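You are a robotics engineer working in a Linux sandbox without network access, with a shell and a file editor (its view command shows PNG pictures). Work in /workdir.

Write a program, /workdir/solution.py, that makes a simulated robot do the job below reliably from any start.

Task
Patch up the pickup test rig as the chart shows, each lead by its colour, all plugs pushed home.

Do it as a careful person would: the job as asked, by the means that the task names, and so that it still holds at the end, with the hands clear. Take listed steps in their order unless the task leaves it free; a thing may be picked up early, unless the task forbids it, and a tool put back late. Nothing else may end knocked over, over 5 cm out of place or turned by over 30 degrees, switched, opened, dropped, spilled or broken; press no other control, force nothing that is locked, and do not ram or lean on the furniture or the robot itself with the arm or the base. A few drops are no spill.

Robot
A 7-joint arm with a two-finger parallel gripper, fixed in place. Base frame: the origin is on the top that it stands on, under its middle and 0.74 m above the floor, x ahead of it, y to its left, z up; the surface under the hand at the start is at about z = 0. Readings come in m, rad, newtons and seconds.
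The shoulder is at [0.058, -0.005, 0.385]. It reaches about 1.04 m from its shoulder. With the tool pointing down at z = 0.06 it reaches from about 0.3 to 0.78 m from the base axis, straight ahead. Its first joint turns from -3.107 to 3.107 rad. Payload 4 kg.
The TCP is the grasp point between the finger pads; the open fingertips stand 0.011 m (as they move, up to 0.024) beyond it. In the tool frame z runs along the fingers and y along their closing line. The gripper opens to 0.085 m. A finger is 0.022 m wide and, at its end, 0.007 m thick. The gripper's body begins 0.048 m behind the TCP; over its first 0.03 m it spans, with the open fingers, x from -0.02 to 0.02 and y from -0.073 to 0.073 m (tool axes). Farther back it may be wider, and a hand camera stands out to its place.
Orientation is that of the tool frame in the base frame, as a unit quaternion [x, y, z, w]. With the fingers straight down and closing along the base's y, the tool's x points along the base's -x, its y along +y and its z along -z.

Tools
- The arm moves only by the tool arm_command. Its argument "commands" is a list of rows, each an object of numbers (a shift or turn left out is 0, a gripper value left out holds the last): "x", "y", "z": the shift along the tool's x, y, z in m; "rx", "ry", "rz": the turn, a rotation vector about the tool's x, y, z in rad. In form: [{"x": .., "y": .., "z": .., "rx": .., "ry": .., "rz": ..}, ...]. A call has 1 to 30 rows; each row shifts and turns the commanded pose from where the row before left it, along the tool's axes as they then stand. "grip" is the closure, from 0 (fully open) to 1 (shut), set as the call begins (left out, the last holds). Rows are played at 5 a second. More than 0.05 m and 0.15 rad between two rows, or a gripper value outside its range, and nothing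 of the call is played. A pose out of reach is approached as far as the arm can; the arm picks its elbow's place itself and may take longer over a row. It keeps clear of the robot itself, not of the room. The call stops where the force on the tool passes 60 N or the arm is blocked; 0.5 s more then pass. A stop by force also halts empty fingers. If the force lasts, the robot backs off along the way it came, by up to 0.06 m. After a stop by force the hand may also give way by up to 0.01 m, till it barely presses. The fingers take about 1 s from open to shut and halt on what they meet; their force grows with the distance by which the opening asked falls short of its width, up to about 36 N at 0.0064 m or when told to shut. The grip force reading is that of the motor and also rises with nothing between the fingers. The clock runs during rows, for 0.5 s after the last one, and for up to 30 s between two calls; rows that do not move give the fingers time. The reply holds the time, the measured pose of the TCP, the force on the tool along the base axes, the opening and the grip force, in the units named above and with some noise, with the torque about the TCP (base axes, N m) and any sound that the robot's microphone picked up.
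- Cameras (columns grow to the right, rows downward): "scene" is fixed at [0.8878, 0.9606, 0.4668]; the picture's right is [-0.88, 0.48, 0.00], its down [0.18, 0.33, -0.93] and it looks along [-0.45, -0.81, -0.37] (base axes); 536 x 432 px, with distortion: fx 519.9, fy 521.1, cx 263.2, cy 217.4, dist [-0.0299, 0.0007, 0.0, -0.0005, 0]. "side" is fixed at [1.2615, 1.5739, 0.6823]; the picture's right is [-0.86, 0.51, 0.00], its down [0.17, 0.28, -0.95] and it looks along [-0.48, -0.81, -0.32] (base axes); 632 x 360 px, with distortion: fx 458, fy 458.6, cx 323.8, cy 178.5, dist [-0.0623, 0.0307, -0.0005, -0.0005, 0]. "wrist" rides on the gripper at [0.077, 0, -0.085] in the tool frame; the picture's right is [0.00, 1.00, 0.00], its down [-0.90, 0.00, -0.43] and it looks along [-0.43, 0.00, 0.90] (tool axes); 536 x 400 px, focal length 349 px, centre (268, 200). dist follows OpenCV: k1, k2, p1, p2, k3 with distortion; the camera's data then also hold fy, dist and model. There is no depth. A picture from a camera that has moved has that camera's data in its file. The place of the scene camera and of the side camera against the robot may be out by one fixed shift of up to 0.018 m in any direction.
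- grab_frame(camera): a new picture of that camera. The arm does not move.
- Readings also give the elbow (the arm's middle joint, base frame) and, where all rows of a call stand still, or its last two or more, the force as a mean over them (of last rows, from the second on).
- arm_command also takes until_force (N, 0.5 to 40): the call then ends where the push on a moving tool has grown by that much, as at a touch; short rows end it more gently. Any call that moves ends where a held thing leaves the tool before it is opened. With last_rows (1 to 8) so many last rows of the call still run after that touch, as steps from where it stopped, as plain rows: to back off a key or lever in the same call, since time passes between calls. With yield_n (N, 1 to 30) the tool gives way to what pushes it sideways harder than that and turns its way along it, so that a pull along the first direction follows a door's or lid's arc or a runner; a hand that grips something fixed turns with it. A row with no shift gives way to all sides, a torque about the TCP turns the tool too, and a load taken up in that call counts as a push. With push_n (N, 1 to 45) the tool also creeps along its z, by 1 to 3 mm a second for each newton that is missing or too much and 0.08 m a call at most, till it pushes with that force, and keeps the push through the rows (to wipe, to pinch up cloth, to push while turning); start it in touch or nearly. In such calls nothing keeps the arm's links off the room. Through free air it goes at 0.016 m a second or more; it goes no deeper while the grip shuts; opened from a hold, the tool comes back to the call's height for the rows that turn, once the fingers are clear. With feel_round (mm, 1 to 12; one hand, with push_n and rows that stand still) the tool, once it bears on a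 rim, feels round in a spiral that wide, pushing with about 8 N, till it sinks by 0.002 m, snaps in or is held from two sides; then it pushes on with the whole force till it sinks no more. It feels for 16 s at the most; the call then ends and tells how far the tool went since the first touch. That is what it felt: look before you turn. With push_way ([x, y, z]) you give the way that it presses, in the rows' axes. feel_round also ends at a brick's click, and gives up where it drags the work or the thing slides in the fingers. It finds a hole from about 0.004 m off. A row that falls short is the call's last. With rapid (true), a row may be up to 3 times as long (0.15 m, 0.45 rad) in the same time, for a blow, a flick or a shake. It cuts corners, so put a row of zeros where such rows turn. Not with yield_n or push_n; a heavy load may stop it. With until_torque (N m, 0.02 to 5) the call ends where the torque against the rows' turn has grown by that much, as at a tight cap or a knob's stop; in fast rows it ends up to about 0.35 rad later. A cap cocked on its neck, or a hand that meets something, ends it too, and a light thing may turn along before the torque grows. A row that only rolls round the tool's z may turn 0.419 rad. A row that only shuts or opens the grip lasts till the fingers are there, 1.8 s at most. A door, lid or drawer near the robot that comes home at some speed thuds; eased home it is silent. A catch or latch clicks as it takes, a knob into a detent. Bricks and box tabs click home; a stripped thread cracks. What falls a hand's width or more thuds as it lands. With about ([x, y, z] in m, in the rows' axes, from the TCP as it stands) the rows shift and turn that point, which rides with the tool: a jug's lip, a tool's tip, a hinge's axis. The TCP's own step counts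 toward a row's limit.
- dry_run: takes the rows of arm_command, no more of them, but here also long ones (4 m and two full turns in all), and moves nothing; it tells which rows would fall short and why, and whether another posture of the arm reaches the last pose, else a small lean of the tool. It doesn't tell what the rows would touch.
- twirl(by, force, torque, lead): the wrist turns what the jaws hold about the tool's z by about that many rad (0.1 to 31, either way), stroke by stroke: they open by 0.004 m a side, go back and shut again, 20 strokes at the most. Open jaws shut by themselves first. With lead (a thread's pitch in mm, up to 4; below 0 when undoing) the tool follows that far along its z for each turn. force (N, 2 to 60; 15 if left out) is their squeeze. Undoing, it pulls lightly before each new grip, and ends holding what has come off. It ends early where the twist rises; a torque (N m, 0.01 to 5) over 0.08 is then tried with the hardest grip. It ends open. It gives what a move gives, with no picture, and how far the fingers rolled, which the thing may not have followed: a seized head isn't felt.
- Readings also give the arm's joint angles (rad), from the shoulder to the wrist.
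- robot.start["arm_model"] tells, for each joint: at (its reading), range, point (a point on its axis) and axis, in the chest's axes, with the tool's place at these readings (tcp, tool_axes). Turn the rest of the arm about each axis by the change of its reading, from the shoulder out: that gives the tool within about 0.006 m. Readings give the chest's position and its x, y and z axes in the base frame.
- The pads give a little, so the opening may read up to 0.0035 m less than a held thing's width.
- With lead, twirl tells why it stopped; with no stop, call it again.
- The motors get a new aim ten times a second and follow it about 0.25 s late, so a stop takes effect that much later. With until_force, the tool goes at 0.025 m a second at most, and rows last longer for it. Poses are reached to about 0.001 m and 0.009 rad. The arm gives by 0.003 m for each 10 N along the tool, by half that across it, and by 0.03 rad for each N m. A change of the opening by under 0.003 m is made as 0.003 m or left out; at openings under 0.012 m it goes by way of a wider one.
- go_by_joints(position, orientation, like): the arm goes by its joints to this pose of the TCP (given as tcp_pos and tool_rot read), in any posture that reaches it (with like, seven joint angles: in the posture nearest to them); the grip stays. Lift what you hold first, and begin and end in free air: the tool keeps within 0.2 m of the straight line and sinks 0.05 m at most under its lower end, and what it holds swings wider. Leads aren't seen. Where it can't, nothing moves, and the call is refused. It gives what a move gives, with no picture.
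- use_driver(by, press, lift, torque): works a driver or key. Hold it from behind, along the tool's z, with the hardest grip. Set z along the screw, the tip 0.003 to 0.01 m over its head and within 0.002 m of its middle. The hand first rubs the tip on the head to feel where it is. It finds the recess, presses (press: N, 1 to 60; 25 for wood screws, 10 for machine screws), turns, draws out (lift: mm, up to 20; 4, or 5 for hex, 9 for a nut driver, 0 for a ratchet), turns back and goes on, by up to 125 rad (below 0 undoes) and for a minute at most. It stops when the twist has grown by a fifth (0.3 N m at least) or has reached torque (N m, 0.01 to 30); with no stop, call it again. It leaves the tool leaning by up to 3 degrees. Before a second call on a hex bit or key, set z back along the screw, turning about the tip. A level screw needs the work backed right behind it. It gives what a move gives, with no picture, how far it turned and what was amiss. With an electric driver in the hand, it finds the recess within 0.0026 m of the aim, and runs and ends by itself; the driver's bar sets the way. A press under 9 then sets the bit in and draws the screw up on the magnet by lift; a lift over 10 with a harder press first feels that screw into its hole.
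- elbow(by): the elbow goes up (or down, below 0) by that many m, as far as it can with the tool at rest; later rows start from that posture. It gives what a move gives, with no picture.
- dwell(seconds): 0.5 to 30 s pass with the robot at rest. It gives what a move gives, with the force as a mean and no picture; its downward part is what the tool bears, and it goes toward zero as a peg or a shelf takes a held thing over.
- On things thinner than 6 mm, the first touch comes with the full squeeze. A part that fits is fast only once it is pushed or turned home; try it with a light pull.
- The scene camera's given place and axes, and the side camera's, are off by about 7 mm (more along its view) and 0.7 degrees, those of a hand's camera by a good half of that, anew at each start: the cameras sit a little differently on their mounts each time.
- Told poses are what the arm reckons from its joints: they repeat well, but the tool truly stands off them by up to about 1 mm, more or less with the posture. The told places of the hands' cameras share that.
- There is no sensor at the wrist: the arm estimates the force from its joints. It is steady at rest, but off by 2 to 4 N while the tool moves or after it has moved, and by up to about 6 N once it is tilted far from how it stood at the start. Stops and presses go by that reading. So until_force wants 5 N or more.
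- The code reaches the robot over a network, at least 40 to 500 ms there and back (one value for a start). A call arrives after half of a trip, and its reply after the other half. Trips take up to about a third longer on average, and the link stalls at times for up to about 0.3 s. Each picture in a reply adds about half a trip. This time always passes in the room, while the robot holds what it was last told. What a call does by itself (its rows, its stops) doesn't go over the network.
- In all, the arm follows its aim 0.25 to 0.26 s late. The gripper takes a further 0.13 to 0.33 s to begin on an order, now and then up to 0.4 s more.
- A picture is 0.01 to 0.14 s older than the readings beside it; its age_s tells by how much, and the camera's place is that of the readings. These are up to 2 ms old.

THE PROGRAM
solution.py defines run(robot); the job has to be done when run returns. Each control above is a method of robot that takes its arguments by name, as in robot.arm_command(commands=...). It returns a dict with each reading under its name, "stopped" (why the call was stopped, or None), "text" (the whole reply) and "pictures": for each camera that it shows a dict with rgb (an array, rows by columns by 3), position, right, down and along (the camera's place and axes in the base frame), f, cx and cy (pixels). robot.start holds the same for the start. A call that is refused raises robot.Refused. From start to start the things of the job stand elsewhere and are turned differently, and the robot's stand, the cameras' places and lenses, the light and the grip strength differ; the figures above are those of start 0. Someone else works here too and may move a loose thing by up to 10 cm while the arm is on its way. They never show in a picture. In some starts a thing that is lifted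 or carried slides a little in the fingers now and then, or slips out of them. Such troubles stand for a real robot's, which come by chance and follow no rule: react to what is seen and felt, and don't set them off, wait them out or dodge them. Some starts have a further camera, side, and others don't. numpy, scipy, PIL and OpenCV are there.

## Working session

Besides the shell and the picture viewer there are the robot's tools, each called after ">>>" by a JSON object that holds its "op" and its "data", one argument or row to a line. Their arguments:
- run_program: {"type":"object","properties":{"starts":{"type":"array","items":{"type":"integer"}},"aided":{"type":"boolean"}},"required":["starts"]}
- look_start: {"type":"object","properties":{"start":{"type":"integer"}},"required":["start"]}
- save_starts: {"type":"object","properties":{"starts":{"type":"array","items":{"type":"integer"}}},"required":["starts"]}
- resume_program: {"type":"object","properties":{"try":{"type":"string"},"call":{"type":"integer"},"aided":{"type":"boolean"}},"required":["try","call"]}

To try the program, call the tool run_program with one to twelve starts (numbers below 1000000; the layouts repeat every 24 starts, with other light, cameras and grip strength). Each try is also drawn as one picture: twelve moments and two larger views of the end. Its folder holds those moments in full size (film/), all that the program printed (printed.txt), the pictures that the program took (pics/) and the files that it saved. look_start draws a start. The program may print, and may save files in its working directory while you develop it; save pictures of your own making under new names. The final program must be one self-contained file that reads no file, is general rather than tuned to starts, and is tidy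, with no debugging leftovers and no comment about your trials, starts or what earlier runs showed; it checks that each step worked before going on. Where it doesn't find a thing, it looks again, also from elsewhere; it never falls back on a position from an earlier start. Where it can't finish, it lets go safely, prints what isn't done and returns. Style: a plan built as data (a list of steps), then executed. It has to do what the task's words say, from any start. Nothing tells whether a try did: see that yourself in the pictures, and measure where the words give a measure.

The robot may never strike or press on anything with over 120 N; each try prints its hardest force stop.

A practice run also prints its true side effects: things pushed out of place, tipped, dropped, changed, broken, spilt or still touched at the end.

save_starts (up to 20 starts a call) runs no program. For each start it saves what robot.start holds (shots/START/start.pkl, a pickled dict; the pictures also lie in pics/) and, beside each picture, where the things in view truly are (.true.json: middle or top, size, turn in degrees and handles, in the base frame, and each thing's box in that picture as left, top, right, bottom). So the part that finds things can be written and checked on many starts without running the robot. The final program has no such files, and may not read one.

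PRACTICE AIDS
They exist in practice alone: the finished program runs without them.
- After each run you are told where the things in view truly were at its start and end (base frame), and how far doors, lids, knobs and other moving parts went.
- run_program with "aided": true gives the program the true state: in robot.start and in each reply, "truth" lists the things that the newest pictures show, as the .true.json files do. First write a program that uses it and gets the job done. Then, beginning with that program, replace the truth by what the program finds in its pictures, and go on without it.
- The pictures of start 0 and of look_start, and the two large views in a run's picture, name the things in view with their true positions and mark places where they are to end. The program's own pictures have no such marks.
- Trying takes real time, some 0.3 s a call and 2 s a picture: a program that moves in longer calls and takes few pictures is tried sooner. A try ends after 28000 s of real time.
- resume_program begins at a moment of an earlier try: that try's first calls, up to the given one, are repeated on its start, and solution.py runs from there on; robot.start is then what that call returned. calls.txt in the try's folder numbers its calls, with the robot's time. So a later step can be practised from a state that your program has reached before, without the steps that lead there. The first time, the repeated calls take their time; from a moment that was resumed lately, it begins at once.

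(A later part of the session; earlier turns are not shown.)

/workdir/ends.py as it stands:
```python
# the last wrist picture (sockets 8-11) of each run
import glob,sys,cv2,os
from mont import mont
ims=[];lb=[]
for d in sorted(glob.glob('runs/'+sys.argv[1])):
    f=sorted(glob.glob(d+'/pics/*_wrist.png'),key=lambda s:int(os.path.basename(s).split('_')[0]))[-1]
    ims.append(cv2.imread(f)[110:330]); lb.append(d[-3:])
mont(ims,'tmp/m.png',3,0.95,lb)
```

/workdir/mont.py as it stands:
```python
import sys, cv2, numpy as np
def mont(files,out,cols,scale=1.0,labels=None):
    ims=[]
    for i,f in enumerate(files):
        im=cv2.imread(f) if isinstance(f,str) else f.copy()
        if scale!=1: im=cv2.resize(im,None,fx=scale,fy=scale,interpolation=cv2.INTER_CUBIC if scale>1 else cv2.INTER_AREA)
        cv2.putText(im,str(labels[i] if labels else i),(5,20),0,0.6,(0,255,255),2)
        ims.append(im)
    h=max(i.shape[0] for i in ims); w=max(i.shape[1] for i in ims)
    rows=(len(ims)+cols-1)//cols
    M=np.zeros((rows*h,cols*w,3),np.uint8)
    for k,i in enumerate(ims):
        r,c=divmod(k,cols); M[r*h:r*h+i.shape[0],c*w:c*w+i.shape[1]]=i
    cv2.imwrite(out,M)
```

View /workdir/tmp/m.png

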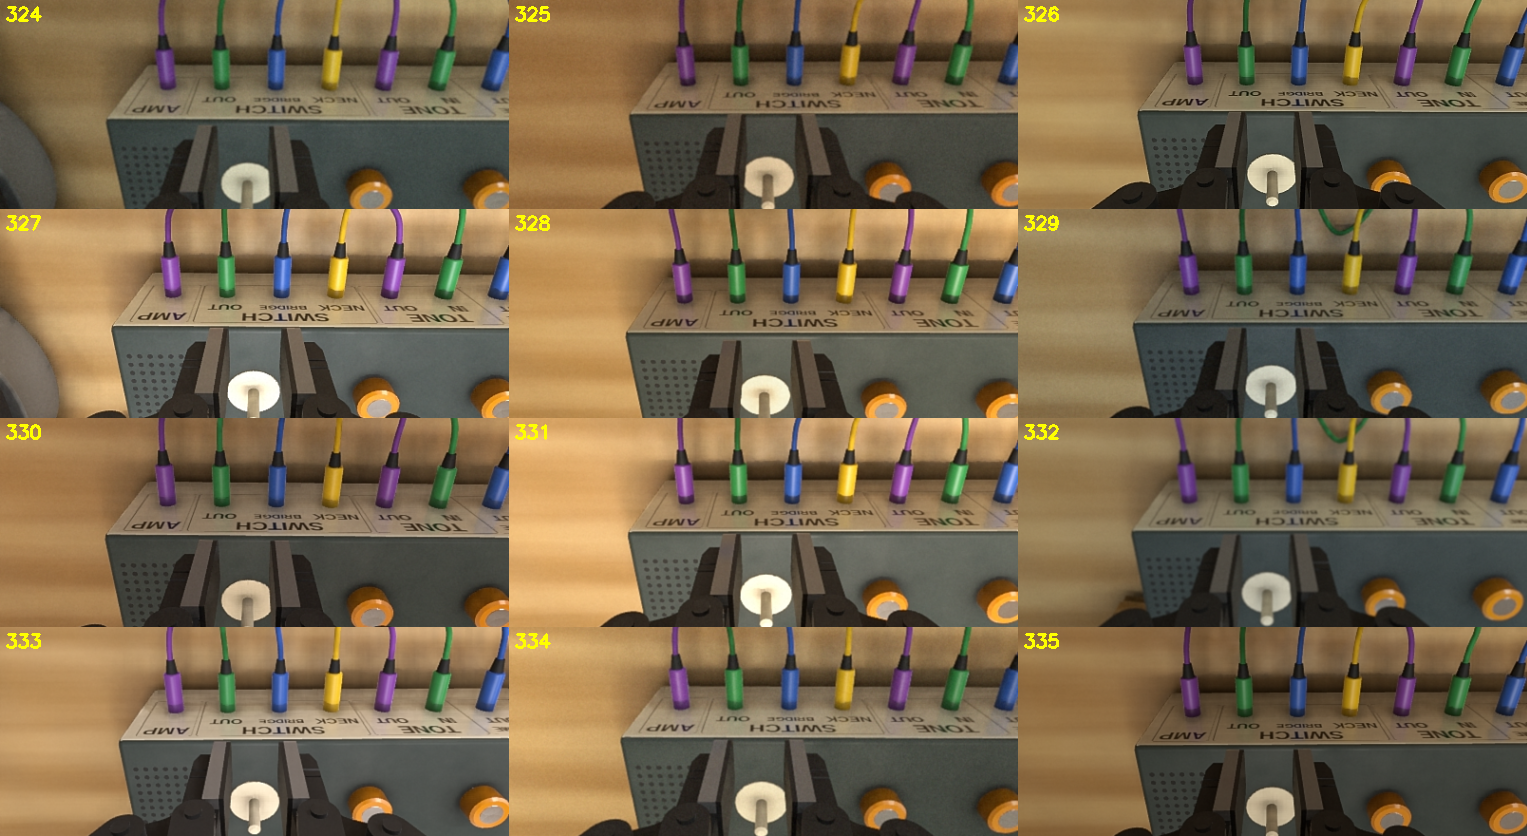

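>>> {"op": "run_program", "data": {
  "starts": [312,313,314,315,316,317,318,319,320,321,322,323]
}}

```text
start 312: the program ran to its end; ended at 979 s after 447 calls; force stops 0; side effects: none; picture: runs/037_start312/film.png
truly, at the start (base frame, m): white patch lead middle [0.512, 0.418, 0.003]; white plug middle [0.45, 0.343, 0.006], turned 175.0 degrees; white plug middle [0.485, 0.324, 0.006], turned -155.0 degrees; red patch lead middle [0.22, 0.036, 0.003]; red plug middle [0.266, 0.121, 0.006], turned -146.0 degrees; red plug middle [0.297, 0.095, 0.006], turned 158.0 degrees; yellow patch lead middle [0.608, 0.386, 0.003]; yellow plug middle [0.542, 0.315, 0.006], turned -160.0 degrees; yellow plug middle [0.576, 0.295, 0.006], turned 178.0 degrees; blue patch lead middle [0.259, -0.016, 0.003]; blue plug middle [0.338, 0.04, 0.006], turned 134.0 degrees; blue plug middle [0.354, 0.003, 0.006], turned -80.0 degrees; green patch lead middle [0.862, 0.344, 0.003]; green plug middle [0.776, 0.299, 0.006], turned 153.0 degrees; green plug middle [0.802, 0.268, 0.006], turned -177.0 degrees; purple patch lead middle [0.262, -0.222, 0.003]
truly, at the end (base frame, m): white patch lead middle [0.566, 0.286, 0.019]; white plug middle [0.649, 0.246, 0.042], turned -51.0 degrees; white plug middle [0.598, 0.195, 0.042], turned -129.0 degrees; red patch lead middle [0.52, 0.242, 0.024]; red plug middle [0.547, 0.144, 0.042], turned 49.0 degrees; red plug middle [0.624, 0.22, 0.042], turned -136.0 degrees; yellow patch lead middle [0.465, 0.155, 0.018]; yellow plug middle [0.573, 0.17, 0.042], turned -135.0 degrees; yellow plug middle [0.445, 0.042, 0.042], turned -117.0 degrees; blue patch lead middle [0.413, 0.129, 0.018]; blue plug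 middle [0.522, 0.119, 0.042], turned 45.0 degrees; blue plug middle [0.42, 0.017, 0.042], turned -154.0 degrees; green patch lead middle [0.393, 0.085, 0.025]; green plug middle [0.496, 0.093, 0.042], turned -137.0 degrees; green plug middle [0.394, -0.009, 0.042], turned -129.0 degrees; purple patch lead middle [0.36, 0.062, 0.022]
All leads are plugged in.

start 313: the program ran to its end; ended at 941 s after 374 calls; force stops 0; side effects: none; picture: runs/037_start313/film.png
truly, at the start (base frame, m): white patch lead middle [0.09, 0.681, 0.005]; white plug middle [0.06, 0.59, 0.006], turned 5.0 degrees; white plug middle [0.11, 0.596, 0.006], turned 25.0 degrees; red patch lead middle [0.091, 0.177, 0.003]; red plug middle [0.086, 0.273, 0.006], turned -84.0 degrees; red plug middle [0.125, 0.267, 0.006], turned -170.0 degrees; yellow patch lead middle [0.159, 0.621, 0.003]; yellow plug middle [0.147, 0.524, 0.006], turned -168.0 degrees; yellow plug middle [0.187, 0.528, 0.006], turned -21.0 degrees; blue patch lead middle [0.194, 0.087, 0.003]; blue plug middle [0.18, 0.183, 0.006], turned -165.0 degrees; blue plug middle [0.22, 0.181, 0.006], turned -14.0 degrees; green patch lead middle [0.253, 0.653, 0.003]; green plug middle [0.277, 0.56, 0.006], turned -131.0 degrees; green plug middle [0.313, 0.577, 0.006], turned -101.0 degrees; purple patch lead middle [0.281, -0.004, 0.003]
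truly, at the end (base frame, m): white patch lead middle [0.244, 0.55, 0.024]; white plug middle [0.335, 0.583, 0.042], turned 108.0 degrees; white plug middle [0.335, 0.511, 0.042], turned -90.0 degrees; red patch lead middle [0.248, 0.499, 0.023]; red plug middle [0.335, 0.439, 0.042], turned 94.0 degrees; red plug middle [0.335, 0.547, 0.042], turned 90.0 degrees; yellow patch lead middle [0.256, 0.386, 0.02]; yellow plug middle [0.335, 0.295, 0.042], turned 83.0 degrees; yellow plug middle [0.335, 0.475, 0.042], turned -86.0 degrees; blue patch lead middle [0.263, 0.335, 0.024]; blue plug middle [0.335, 0.259, 0.042], turned 97.0 degrees; blue plug middle [0.335, 0.403, 0.042], turned 95.0 degrees; green patch lead middle [0.262, 0.284, 0.017]; green plug middle [0.335, 0.367, 0.042], turned -87.0 degrees; green plug middle [0.335, 0.223, 0.042], turned -86.0 degrees; purple patch lead middle [0.266, 0.27, 0.022]
All leads are plugged in.

start 314: the program ran to its end; ended at 903 s after 403 calls; force stops 0; side effects: none; picture: runs/037_start314/film.png
truly, at the start (base frame, m): white patch lead middle [0.69, -0.095, 0.003]; white plug middle [0.594, -0.105, 0.006], turned 131.0 degrees; white plug middle [0.606, -0.143, 0.006], turned 161.0 degrees; red patch lead middle [0.178, -0.072, 0.003]; red plug middle [0.271, -0.096, 0.006], turned 169.0 degrees; red plug middle [0.254, -0.132, 0.006], turned 82.0 degrees; yellow patch lead middle [0.736, -0.269, 0.003]; yellow plug middle [0.651, -0.22, 0.006], turned 143.0 degrees; yellow plug middle [0.639, -0.259, 0.006], turned 111.0 degrees; blue patch lead middle [0.111, -0.248, 0.003]; blue plug middle [0.176, -0.176, 0.006], turned 146.0 degrees; blue plug middle [0.2, -0.208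, 0.006], turned -70.0 degrees; green patch lead middle [0.859, -0.316, 0.003]; green plug middle [0.765, -0.292, 0.006], turned 77.0 degrees; green plug middle [0.764, -0.334, 0.006], turned -139.0 degrees; purple patch lead middle [0.032, -0.29, 0.003]
truly, at the end (base frame, m): white patch lead middle [0.604, -0.196, 0.021]; white plug middle [0.633, -0.285, 0.042], turned -165.0 degrees; white plug middle [0.561, -0.285, 0.042], turned -172.0 degrees; red patch lead middle [0.543, -0.197, 0.02]; red plug middle [0.597, -0.285, 0.042], turned 17.0 degrees; red plug middle [0.489, -0.285, 0.042], turned 150.0 degrees; yellow patch lead middle [0.435, -0.211, 0.023]; yellow plug middle [0.525, -0.285, 0.042], turned -172.0 degrees; yellow plug middle [0.345, -0.285, 0.042], turned -177.0 degrees; blue patch lead middle [0.373, -0.212, 0.019]; blue plug middle [0.309, -0.285, 0.042], turned 19.0 degrees; blue plug middle [0.453, -0.285, 0.042], turned 2.0 degrees; green patch lead middle [0.346, -0.202, 0.019]; green plug middle [0.273, -0.285, 0.042], turned -4.0 degrees; green plug middle [0.417, -0.285, 0.042], turned -1.0 degrees; purple patch lead middle [0.296, -0.212, 0.027]
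All leads are plugged in.

start 315: the program ran to its end; ended at 891 s after 373 calls; force stops 0; side effects: none; picture: runs/037_start315/film.png
truly, at the start (base frame, m): white patch lead middle [0.459, 0.524, 0.003]; white plug middle [0.396, 0.451, 0.006], turned 174.0 degrees; white plug middle [0.43, 0.432, 0.006], turned -156.0 degrees; red patch lead middle [0.066, 0.167, 0.003]; red plug middle [0.115, 0.25, 0.006], turned -118.0 degrees; red plug middle [0.145, 0.223, 0.006], turned 156.0 degrees; yellow patch lead middle [0.636, 0.43, 0.003]; yellow plug middle [0.539, 0.424, 0.006], turned 156.0 degrees; yellow plug middle [0.55, 0.386, 0.006], turned 135.0 degrees; blue patch lead middle [0.17, 0.093, 0.003]; blue plug middle [0.203, 0.185, 0.006], turned 166.0 degrees; blue plug middle [0.237, 0.164, 0.006], turned -42.0 degrees; green patch lead middle [0.76, 0.446, 0.003]; green plug middle [0.704, 0.367, 0.006], turned -180.0 degrees; green plug middle [0.741, 0.351, 0.006], turned -150.0 degrees; purple patch lead middle [0.235, -0.201, 0.003]
truly, at the end (base frame, m): white patch lead middle [0.497, 0.358, 0.02]; white plug middle [0.578, 0.317, 0.042], turned -127.0 degrees; white plug middle [0.527, 0.266, 0.042], turned -128.0 degrees; red patch lead middle [0.454, 0.317, 0.02]; red plug middle [0.553, 0.291, 0.042], turned -135.0 degrees; red plug middle [0.477, 0.215, 0.042], turned -142.0 degrees; yellow patch lead middle [0.392, 0.224, 0.017]; yellow plug middle [0.502, 0.24, 0.042], turned 39.0 degrees; yellow plug middle [0.375, 0.113, 0.042], turned -100.0 degrees; blue patch lead middle [0.338, 0.185, 0.019]; blue plug middle [0.349, 0.088, 0.042], turned 50.0 degrees; blue plug middle [0.451, 0.189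, 0.042], turned -143.0 degrees; green patch lead middle [0.317, 0.163, 0.023]; green plug middle [0.426, 0.164, 0.042], turned 5.0 degrees; green plug middle [0.324, 0.062, 0.042], turned -131.0 degrees; purple patch lead middle [0.291, 0.148, 0.02]
All leads are plugged in.

start 316: the program ran to its end; ended at 1307 s after 539 calls; force stops 0; side effects: none; picture: runs/037_start316/film.png
truly, at the start (base frame, m): white patch lead middle [0.136, 0.272, 0.003]; white plug middle [0.161, 0.179, 0.006], turned -130.0 degrees; white plug middle [0.197, 0.197, 0.006], turned -100.0 degrees; red patch lead middle [0.258, -0.203, 0.002]; red plug middle [0.272, -0.131, 0.006], turned -3.0 degrees; red plug middle [0.312, -0.126, 0.006], turned -165.0 degrees; yellow patch lead middle [0.243, 0.369, 0.004]; yellow plug middle [0.212, 0.278, 0.005], turned -7.0 degrees; yellow plug middle [0.251, 0.272, 0.005], turned -6.0 degrees; blue patch lead middle [0.232, -0.354, 0.003]; blue plug middle [0.25, -0.263, 0.006], turned 39.0 degrees; green patch lead middle [0.294, 0.393, 0.003]; green plug middle [0.333, 0.305, 0.006], turned -122.0 degrees; green plug middle [0.366, 0.328, 0.006], turned -86.0 degrees; purple patch lead middle [0.285, -0.321, 0.004]; purple plug middle [0.303, -0.226, 0.005], turned 158.0 degrees
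truly, at the end (base frame, m): white patch lead middle [0.245, 0.201, 0.021]; white plug middle [0.335, 0.161, 0.042], turned 91.0 degrees; white plug middle [0.335, 0.233, 0.042], turned 87.0 degrees; red patch lead middle [0.25, 0.161, 0.026]; red plug middle [0.335, 0.197, 0.042], turned 96.0 degrees; red plug middle [0.335, 0.089, 0.042], turned -118.0 degrees; yellow patch lead middle [0.283, 0.034, 0.028]; yellow plug middle [0.335, -0.055, 0.042], turned -91.0 degrees; yellow plug middle [0.335, 0.125, 0.042], turned 87.0 degrees; blue patch lead middle [0.25, -0.019, 0.025]; blue plug middle [0.335, 0.053, 0.042], turned -89.0 degrees; blue plug middle [0.335, -0.091, 0.042], turned -92.0 degrees; green patch lead middle [0.273, -0.067, 0.067]; green plug middle [0.335, -0.127, 0.042], turned -87.0 degrees; green plug middle [0.335, 0.017, 0.042], turned -91.0 degrees; purple patch lead middle [0.251, -0.087, 0.028]
plug_in purple 1 - something lies in the fingers' way
plug_in purple 1 - something lies in the fingers' way
All leads are plugged in.

start 317: the program ran to its end; ended at 818 s after 382 calls; force stops 0; side effects: none; picture: runs/037_start317/film.png
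truly, at the start (base frame, m): white patch lead middle [0.74, -0.312, 0.003]; white plug middle [0.741, -0.215, 0.006], turned 39.0 degrees; white plug middle [0.702, -0.223, 0.006], turned 175.0 degrees; red patch lead middle [0.252, 0.186, 0.003]; red plug middle [0.312, 0.11, 0.006], turned 118.0 degrees; red plug middle [0.276, 0.093, 0.006], turned 42.0 degrees; yellow patch lead middle [0.657, -0.256, 0.002]; yellow plug middle [0.582, -0.191, 0.006], turned 82.0 degrees; yellow plug middle [0.571, -0.229, 0.006], turned -168.0 degrees; blue patch lead middle [0.292, 0.058, 0.004]; blue plug middle [0.39, 0.071, 0.006], turned 85.0 degrees; blue plug middle [0.384, 0.032, 0.006], turned -133.0 degrees; green patch lead middle [0.581, -0.61, 0.003]; green plug middle [0.527, -0.529, 0.006], turned 69.0 degrees; green plug middle [0.499, -0.558, 0.006], turned 99.0 degrees; purple patch lead middle [0.27, 0.013, 0.003]
truly, at the end (base frame, m): white patch lead middle [0.569, -0.279, 0.02]; white plug middle [0.478, -0.315, 0.042], turned -48.0 degrees; white plug middle [0.529, -0.366, 0.042], turned -41.0 degrees; red patch lead middle [0.529, -0.24, 0.023]; red plug middle [0.504, -0.34, 0.042], turned 137.0 degrees; red plug middle [0.427, -0.264, 0.042], turned 133.0 degrees; yellow patch lead middle [0.443, -0.19, 0.02]; yellow plug middle [0.453, -0.29, 0.042], turned 138.0 degrees; yellow plug middle [0.325, -0.163, 0.042], turned -56.0 degrees; blue patch lead middle [0.394, -0.127, 0.02]; blue plug middle [0.3, -0.137, 0.042], turned 131.0 degrees; blue plug middle [0.402, -0.239, 0.042], turned 131.0 degrees; green patch lead middle [0.385, -0.103, 0.024]; green plug middle [0.275, -0.112, 0.042], turned -46.0 degrees; green plug middle [0.376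, -0.213, 0.042], turned 135.0 degrees; purple patch lead middle [0.361, -0.078, 0.021]
All leads are plugged in.

start 318: the program ran to its end; ended at 855 s after 388 calls; force stops 0; side effects: none; picture: runs/037_start318/film.png
truly, at the start (base frame, m): white patch lead middle [0.112, 0.735, 0.003]; white plug middle [0.11, 0.639, 0.006], turned -146.0 degrees; white plug middle [0.15, 0.646, 0.006], turned -116.0 degrees; red patch lead middle [0.212, 0.146, 0.003]; red plug middle [0.148, 0.218, 0.006], turned -76.0 degrees; red plug middle [0.183, 0.238, 0.006], turned -130.0 degrees; yellow patch lead middle [0.204, 0.614, 0.003]; yellow plug middle [0.136, 0.544, 0.006], turned -161.0 degrees; yellow plug middle [0.17, 0.523, 0.006], turned 178.0 degrees; blue patch lead middle [0.225, 0.075, 0.005]; blue plug middle [0.239, 0.171, 0.007], turned 46.0 degrees; blue plug middle [0.281, 0.155, 0.006], turned -25.0 degrees; green patch lead middle [0.305, 0.782, 0.003]; green plug middle [0.296, 0.685, 0.006], turned -151.0 degrees; green plug middle [0.335, 0.69, 0.006], turned -120.0 degrees; purple patch lead middle [0.387, -0.018, 0.003]
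truly, at the end (base frame, m): white patch lead middle [0.245, 0.55, 0.02]; white plug middle [0.335, 0.511, 0.042], turned 85.0 degrees; white plug middle [0.335, 0.583, 0.042], turned -80.0 degrees; red patch lead middle [0.255, 0.477, 0.022]; red plug middle [0.335, 0.439, 0.042], turned 100.0 degrees; red plug middle [0.335, 0.547, 0.042], turned 95.0 degrees; yellow patch lead middle [0.278, 0.391, 0.016]; yellow plug middle [0.335, 0.475, 0.042], turned -86.0 degrees; yellow plug middle [0.335, 0.295, 0.042], turned -83.0 degrees; blue patch lead middle [0.249, 0.334, 0.023]; blue plug middle [0.335, 0.403, 0.042], turned -90.0 degrees; blue plug middle [0.335, 0.259, 0.042], turned -92.0 degrees; green patch lead middle [0.287, 0.305, 0.024]; green plug middle [0.335, 0.367, 0.042], turned -42.0 degrees; green plug middle [0.335, 0.223, 0.042], turned -87.0 degrees; purple patch lead middle [0.251, 0.26, 0.02]
plug_in blue 1 - something lies in the fingers' way
All leads are plugged in.

start 319: the program ran to its end; ended at 1045 s after 481 calls; force stops 0; side effects: none; picture: runs/037_start319/film.png
truly, at the start (base frame, m): white patch lead middle [0.194, 0.149, 0.003]; white plug middle [0.159, 0.059, 0.006], turned -143.0 degrees; white plug middle [0.198, 0.052, 0.006], turned -128.0 degrees; red patch lead middle [0.149, -0.392, 0.003]; red plug middle [0.127, -0.298, 0.006], turned -74.0 degrees; red plug middle [0.167, -0.297, 0.006], turned -160.0 degrees; yellow patch lead middle [0.259, 0.123, 0.003]; yellow plug middle [0.27, 0.026, 0.006], turned -83.0 degrees; yellow plug middle [0.308, 0.039, 0.006], turned -129.0 degrees; blue patch lead middle [0.266, -0.365, 0.003]; blue plug middle [0.243, -0.271, 0.006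], turned -160.0 degrees; blue plug middle [0.283, -0.27, 0.006], turned -9.0 degrees; green patch lead middle [0.273, 0.238, 0.003]; green plug middle [0.26, 0.142, 0.006], turned 139.0 degrees; green plug middle [0.3, 0.145, 0.006], turned -79.0 degrees; purple patch lead middle [0.378, -0.52, 0.003]
truly, at the end (base frame, m): white patch lead middle [0.246, 0.048, 0.023]; white plug middle [0.335, 0.011, 0.042], turned -90.0 degrees; white plug middle [0.335, 0.083, 0.042], turned 88.0 degrees; red patch lead middle [0.244, -0.007, 0.032]; red plug middle [0.335, 0.047, 0.042], turned 103.0 degrees; red plug middle [0.335, -0.061, 0.042], turned 92.0 degrees; yellow patch lead middle [0.265, -0.128, 0.022]; yellow plug middle [0.335, -0.205, 0.042], turned -90.0 degrees; yellow plug middle [0.335, -0.025, 0.042], turned -89.0 degrees; blue patch lead middle [0.264, -0.159, 0.016]; blue plug middle [0.335, -0.241, 0.042], turned -103.0 degrees; blue plug middle [0.335, -0.097, 0.042], turned -92.0 degrees; green patch lead middle [0.275, -0.194, 0.02]; green plug middle [0.335, -0.133, 0.042], turned 81.0 degrees; green plug middle [0.335, -0.277, 0.042], turned 86.0 degrees; purple patch lead middle [0.264, -0.228, 0.024]
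All leads are plugged in.

start 320: the program ran to its end; ended at 928 s after 403 calls; force stops 0; side effects: none; picture: runs/037_start320/film.png
truly, at the start (base frame, m): white patch lead middle [0.048, 0.663, 0.003]; white plug middle [0.07, 0.569, 0.006], turned -132.0 degrees; white plug middle [0.107, 0.586, 0.006], turned -102.0 degrees; red patch lead middle [0.228, 0.146, 0.002]; red plug middle [0.209, 0.235, 0.006], turned -7.0 degrees; red plug middle [0.248, 0.243, 0.006], turned -161.0 degrees; yellow patch lead middle [0.257, 0.602, 0.007]; yellow plug middle [0.182, 0.541, 0.006], turned 165.0 degrees; yellow plug middle [0.213, 0.517, 0.006], turned 144.0 degrees; blue patch lead middle [0.301, 0.007, 0.003]; blue plug middle [0.234, 0.077, 0.006], turned -137.0 degrees; blue plug middle [0.268, 0.098, 0.006], turned 19.0 degrees; green patch lead middle [0.262, 0.742, 0.003]; green plug middle [0.259, 0.646, 0.006], turned -158.0 degrees; green plug middle [0.298, 0.653, 0.006], turned -75.0 degrees; purple patch lead middle [0.452, -0.001, 0.003]
truly, at the end (base frame, m): white patch lead middle [0.247, 0.555, 0.021]; white plug middle [0.335, 0.583, 0.042], turned 89.0 degrees; white plug middle [0.335, 0.511, 0.042], turned -86.0 degrees; red patch lead middle [0.247, 0.503, 0.023]; red plug middle [0.335, 0.547, 0.042], turned -91.0 degrees; red plug middle [0.335, 0.439, 0.042], turned -92.0 degrees; yellow patch lead middle [0.258, 0.381, 0.021]; yellow plug middle [0.335, 0.475, 0.042], turned -86.0 degrees; yellow plug middle [0.335, 0.295, 0.042], turned -88.0 degrees; blue patch lead middle [0.261, 0.323, 0.018]; blue plug middle [0.335, 0.259, 0.042], turned 107.0 degrees; blue plug middle [0.335, 0.403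, 0.042], turned 97.0 degrees; green patch lead middle [0.256, 0.299, 0.023]; green plug middle [0.335, 0.367, 0.042], turned 88.0 degrees; green plug middle [0.335, 0.223, 0.042], turned -89.0 degrees; purple patch lead middle [0.249, 0.259, 0.026]
plug_in green 1 - the plug is not in the fingers as it should be
All leads are plugged in.

start 321: the program ran to its end; ended at 1053 s after 445 calls; force stops 0; side effects: none; picture: runs/037_start321/film.png
truly, at the start (base frame, m): white patch lead middle [0.637, 0.334, 0.003]; white plug middle [0.546, 0.301, 0.006], turned 145.0 degrees; white plug middle [0.567, 0.267, 0.006], turned 175.0 degrees; red patch lead middle [0.242, 0.087, 0.003]; red plug middle [0.32, 0.143, 0.006], turned -141.0 degrees; red plug middle [0.337, 0.107, 0.006], turned 132.0 degrees; yellow patch lead middle [0.603, 0.466, 0.003]; yellow plug middle [0.529, 0.404, 0.006], turned -167.0 degrees; yellow plug middle [0.56, 0.38, 0.006], turned 171.0 degrees; blue patch lead middle [0.321, -0.056, 0.003]; blue plug middle [0.343, 0.039, 0.006], turned 175.0 degrees; blue plug middle [0.379, 0.022, 0.006], turned -37.0 degrees; green patch lead middle [0.809, 0.391, 0.003]; green plug middle [0.747, 0.318, 0.006], turned 175.0 degrees; green plug middle [0.782, 0.299, 0.006], turned -155.0 degrees; purple patch lead middle [0.227, -0.193, 0.003]
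truly, at the end (base frame, m): white patch lead middle [0.565, 0.284, 0.019]; white plug middle [0.649, 0.246, 0.042], turned -129.0 degrees; white plug middle [0.598, 0.195, 0.042], turned -126.0 degrees; red patch lead middle [0.519, 0.222, 0.025]; red plug middle [0.547, 0.144, 0.042], turned 47.0 degrees; red plug middle [0.624, 0.221, 0.042], turned 46.0 degrees; yellow patch lead middle [0.46, 0.153, 0.03]; yellow plug middle [0.573, 0.17, 0.042], turned 44.0 degrees; yellow plug middle [0.445, 0.042, 0.042], turned -125.0 degrees; blue patch lead middle [0.413, 0.129, 0.019]; blue plug middle [0.522, 0.119, 0.042], turned -138.0 degrees; blue plug middle [0.42, 0.017, 0.042], turned -138.0 degrees; green patch lead middle [0.387, 0.104, 0.022]; green plug middle [0.395, -0.009, 0.042], turned 40.0 degrees; green plug middle [0.496, 0.093, 0.042], turned 43.0 degrees; purple patch lead middle [0.361, 0.078, 0.021]
All leads are plugged in.

start 322: the program ran to its end; ended at 1002 s after 392 calls; force stops 0; side effects: none; picture: runs/037_start322/film.png
truly, at the start (base frame, m): white patch lead middle [0.771, 0.282, 0.003]; white plug middle [0.674, 0.289, 0.006], turned 121.0 degrees; white plug middle [0.679, 0.25, 0.006], turned 151.0 degrees; red patch lead middle [0.142, 0.342, 0.003]; red plug middle [0.237, 0.363, 0.006], turned -165.0 degrees; red plug middle [0.237, 0.323, 0.006], turned 109.0 degrees; yellow patch lead middle [0.652, 0.137, 0.003]; yellow plug middle [0.561, 0.17, 0.006], turned 133.0 degrees; yellow plug middle [0.555, 0.131, 0.006], turned 112.0 degrees; blue patch lead middle [0.235, 0.24, 0.01]; blue plug middle [0.317, 0.269, 0.006], turned -152.0 degrees; blue plug middle [0.298, 0.234, 0.006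], turned -124.0 degrees; green patch lead middle [0.829, 0.014, 0.003]; green plug middle [0.754, 0.075, 0.006], turned 86.0 degrees; green plug middle [0.736, 0.039, 0.006], turned 116.0 degrees; purple patch lead middle [0.126, 0.177, 0.003]
truly, at the end (base frame, m): white patch lead middle [0.605, 0.204, 0.021]; white plug middle [0.633, 0.115, 0.042], turned -2.0 degrees; white plug middle [0.561, 0.115, 0.042], turned -177.0 degrees; red patch lead middle [0.547, 0.204, 0.023]; red plug middle [0.597, 0.115, 0.042], turned -42.0 degrees; red plug middle [0.489, 0.115, 0.042], turned 175.0 degrees; yellow patch lead middle [0.434, 0.186, 0.018]; yellow plug middle [0.525, 0.115, 0.042], turned -179.0 degrees; yellow plug middle [0.345, 0.115, 0.042], turned -175.0 degrees; blue patch lead middle [0.389, 0.196, 0.023]; blue plug middle [0.309, 0.115, 0.042], turned -5.0 degrees; blue plug middle [0.453, 0.115, 0.042], turned 0.0 degrees; green patch lead middle [0.334, 0.193, 0.025]; green plug middle [0.417, 0.115, 0.042], turned -3.0 degrees; green plug middle [0.273, 0.115, 0.042], turned -177.0 degrees; purple patch lead middle [0.313, 0.199, 0.021]
plug_in blue 1 - there is no place to lay the lead
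All leads are plugged in.

start 323: the program ran to its end; ended at 836 s after 378 calls; force stops 0; side effects: none; picture: runs/037_start323/film.png
truly, at the start (base frame, m): white patch lead middle [0.62, 0.472, 0.003]; white plug middle [0.526, 0.451, 0.006], turned 137.0 degrees; white plug middle [0.542, 0.415, 0.006], turned 168.0 degrees; red patch lead middle [0.305, -0.018, 0.003]; red plug middle [0.352, 0.067, 0.006], turned 151.0 degrees; red plug middle [0.382, 0.041, 0.006], turned 170.0 degrees; yellow patch lead middle [0.625, 0.36, 0.003]; yellow plug middle [0.56, 0.287, 0.006], turned -159.0 degrees; yellow plug middle [0.595, 0.267, 0.006], turned 180.0 degrees; blue patch lead middle [0.198, -0.029, 0.003]; blue plug middle [0.28, 0.024, 0.006], turned 127.0 degrees; blue plug middle [0.294, -0.015, 0.006], turned -38.0 degrees; green patch lead middle [0.885, 0.242, 0.003]; green plug middle [0.789, 0.243, 0.006], turned 124.0 degrees; green plug middle [0.797, 0.204, 0.006], turned 155.0 degrees; purple patch lead middle [0.298, -0.248, 0.003]
truly, at the end (base frame, m): white patch lead middle [0.57, 0.291, 0.021]; white plug middle [0.649, 0.246, 0.042], turned -103.0 degrees; white plug middle [0.598, 0.195, 0.042], turned -120.0 degrees; red patch lead middle [0.524, 0.246, 0.02]; red plug middle [0.624, 0.221, 0.042], turned 48.0 degrees; red plug middle [0.547, 0.144, 0.042], turned -140.0 degrees; yellow patch lead middle [0.465, 0.154, 0.017]; yellow plug middle [0.573, 0.17, 0.042], turned -124.0 degrees; yellow plug middle [0.445, 0.042, 0.042], turned -124.0 degrees; blue patch lead middle [0.412, 0.128, 0.019]; blue plug middle [0.522, 0.119, 0.042], turned -134.0 degrees; blue plug middle [0.42, 0.017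, 0.042], turned -136.0 degrees; green patch lead middle [0.384, 0.089, 0.025]; green plug middle [0.496, 0.093, 0.042], turned -133.0 degrees; green plug middle [0.395, -0.008, 0.042], turned -132.0 degrees; purple patch lead middle [0.361, 0.078, 0.021]
All leads are plugged in.
```

```bash
cd /workdir && cmp solution.py solution_v10.py && echo same && python3 ends.py '037*' ; ls tmp/m.png; wc -l solution.py
```

```text
same
tmp/m.png
2126 solution.py
```

View /workdir/tmp/m.png

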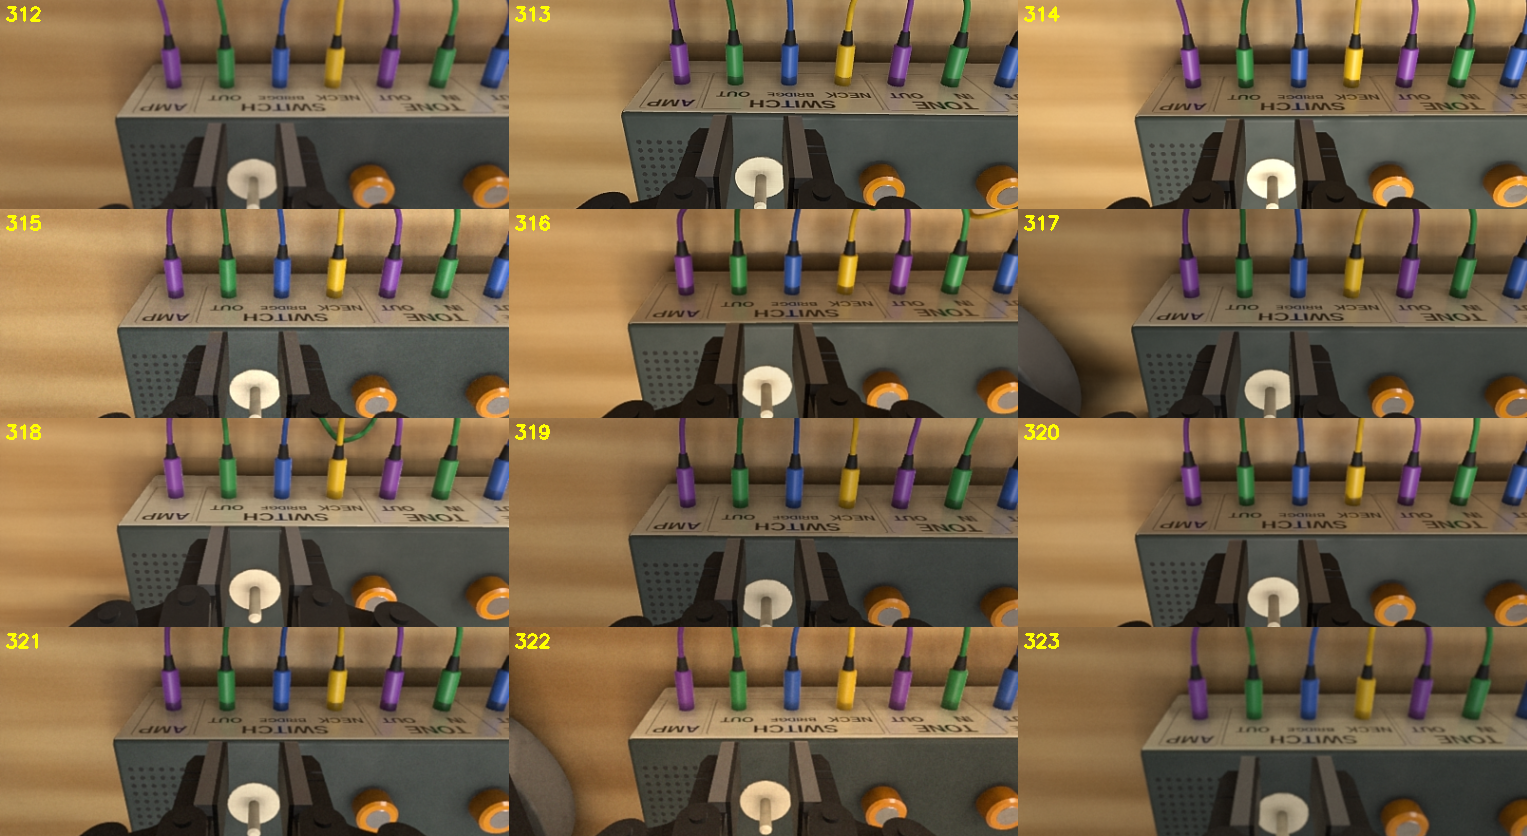

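```bash
cd /workdir && cat ends.py && ls -d */037* 2>/dev/null | head -20; ls
```

```text
# the last wrist picture (sockets 8-11) of each run
import glob,sys,cv2,os
from mont import mont
ims=[];lb=[]
for d in sorted(glob.glob('runs/'+sys.argv[1])):
    f=sorted(glob.glob(d+'/pics/*_wrist.png'),key=lambda s:int(os.path.basename(s).split('_')[0]))[-1]
    ims.append(cv2.imread(f)[110:330]); lb.append(d[-3:])
mont(ims,'tmp/m.png',3,0.95,lb)
runs/037_start312
runs/037_start313
runs/037_start314
runs/037_start315
runs/037_start316
runs/037_start317
runs/037_start318
runs/037_start319
runs/037_start320
runs/037_start321
runs/037_start322
runs/037_start323
__pycache__
base.py
brief.py
brief.sh
build.sh
caught.py
e1.py
e10.py
e11.py
e2.py
e3.py
e4.py
e5.py
e6.py
e7.py
e8.py
e9.py
ends.py
geo.py
lg.sh
mc.py
mc2.py
mc3.py
mc4.py
mkres.py
mont.py
off.py
pics
rigc.py
rigs.pkl
runs
shots
show.py
sol.py
sol_old.py
sol_v4.py
solution.py
solution_029.py
solution_v10.py
src
src_v10
src_v2
src_v3
src_v4
src_v5
src_v6
src_v7
src_v8
src_v9
start0
stuck.py
sub.py
t1.py
t10.py
t11.py
t12.py
t13.py
t14.py
t15.py
t16.py
t17.py
t18.py
t19.py
t2.py
t20.py
t21.py
t22.py
t23.py
t24.py
t25.py
t26.py
t27.py
t28.py
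t29.py
t3.py
t30.py
t300.py
t31.py
t32.py
t33.py
t34.py
t35.py
t36.py
t37.py
t38.py
t39.py
t4.py
t40.py
t41.py
t42.py
t43.py
t44.py
t45.py
t46.py
t47.py
t48.py
t49.py
t5.py
t6.py
t7.py
t8.py
t9.py
takes.py
tmp
v1.py
```

```bash
cd /workdir && python3 -m py_compile solution.py && echo compiled; grep -nE "^(import|from) " solution.py; echo ---; grep -nE "open\(|imread|imwrite|pickle|np\.load|np\.save|truth|TODO|DEBUG|debug" solution.py; echo ---; grep -niE "#.*(trial|start [0-9]|run [0-9]|earlier run)" solution.py; echo ---; awk 'length>100' solution.py | wc -l; sed -n 1,25p solution.py; echo ...; tail -60 solution.py; for d in runs/036_* runs/037_*; do echo "$d: $(tail -1 $d/printed.txt)"; done
```

```text
compiled
10:import contextlib
11:import itertools
13:import cv2
14:import numpy as np
15:from scipy import ndimage
16:from scipy.optimize import least_squares
17:from scipy.spatial.transform import Rotation
---
---
---
0
"""Patch up the pickup test rig as its chart shows.

The hand camera finds the rig, its sockets, the chart and the leads. A lead is lifted by one
plug, its free end is laid on a clear part of the table, and both plugs are then pushed home.

Rig axes: a runs along the face from the first socket to the last, d out of the face, z up.
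Plug axes: x runs from the cord to the pin and begins at the pin's tip, z is up.
A hand pose is (x, y, z, yaw, lean x, lean y); the camera looks the way of the yaw.
"""
import contextlib
import itertools

import cv2
import numpy as np
from scipy import ndimage
from scipy.optimize import least_squares
from scipy.spatial.transform import Rotation

# The robot.
SHOULDER = np.array([0.06, 0.0, 0.385])
POLE, POLE_ROOM = np.array([-0.055, 0.155]), 0.135
UPPER_ARM, FOREARM, WRIST_BACK = 0.421, 0.314, 0.3095
ELBOW_ROOM, UPRIGHT = 0.095, 0.33
WRIST_RANGE = (0.258, 0.715)
TWIST_RANGE = (-2 * np.pi - 0.3, 0.3)
...
                with contextlib.suppress(*SETBACKS):
                    return release()
        with contextlib.suppress(*SETBACKS):
            self.let_go()
            if self.rig is not None:
                self.rise()

    def unfinished(self):
        """The leads that have a plug out, or not quite home."""
        return [colour for colour, sockets in self.wiring.items()
                if self.open_sockets(colour) or self.proud.intersection(sockets)]


# ---------------------------------------------------------------- the plan

# A plan is a list of steps, and a step is the name of one of Job's methods with its arguments.
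OPENING_PLAN = [("locate_rig",), ("read_chart",), ("survey",)]
CLOSING_PLAN = [("retire",)]
ESSENTIAL = ("locate_rig", "read_chart")


def patching_plan(job):
    """Each lead's first and second plug, and then a look at them all."""
    order = order_of_leads(job.table, job.wiring)
    return [("plug_in", colour, count) for colour in order for count in (1, 2)] + [("inspect",)]


def attempt(job, name, *arguments):
    """Do one step, in up to TRIES goes; tells whether it worked."""
    for _ in range(TRIES):
        try:
            getattr(job, name)(*arguments)
            return True
        except SETBACKS as setback:
            print(name, *arguments, "-", setback)
            job.recover()
    return False


def execute(job, plan):
    """Do the steps in turn. Gives up, and returns False, where an essential one fails."""
    for step in plan:
        if not attempt(job, *step) and step[0] in ESSENTIAL:
            return False
    return True


def run(robot):
    job = Job(robot)
    if not execute(job, OPENING_PLAN):
        print("Not done: no lead is plugged in.")
        return
    plan = patching_plan(job)
    for _ in range(ROUNDS):
        execute(job, plan)
        left = job.unfinished()
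        if not left:
            break
    execute(job, CLOSING_PLAN)
    print(f"Not done: {', '.join(left)}." if left else "All leads are plugged in.")
runs/036_start324: All leads are plugged in.
runs/036_start325: All leads are plugged in.
runs/036_start326: All leads are plugged in.
runs/036_start327: All leads are plugged in.
runs/036_start328: All leads are plugged in.
runs/036_start329: All leads are plugged in.
runs/036_start330: All leads are plugged in.
runs/036_start331: All leads are plugged in.
runs/036_start332: All leads are plugged in.
runs/036_start333: All leads are plugged in.
runs/036_start334: All leads are plugged in.
runs/036_start335: All leads are plugged in.
runs/037_start312: All leads are plugged in.
runs/037_start313: All leads are plugged in.
runs/037_start314: All leads are plugged in.
runs/037_start315: All leads are plugged in.
runs/037_start316: All leads are plugged in.
runs/037_start317: All leads are plugged in.
runs/037_start318: All leads are plugged in.
runs/037_start319: All leads are plugged in.
runs/037_start320: All leads are plugged in.
runs/037_start321: All leads are plugged in.
runs/037_start322: All leads are plugged in.
runs/037_start323: All leads are plugged in.
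```

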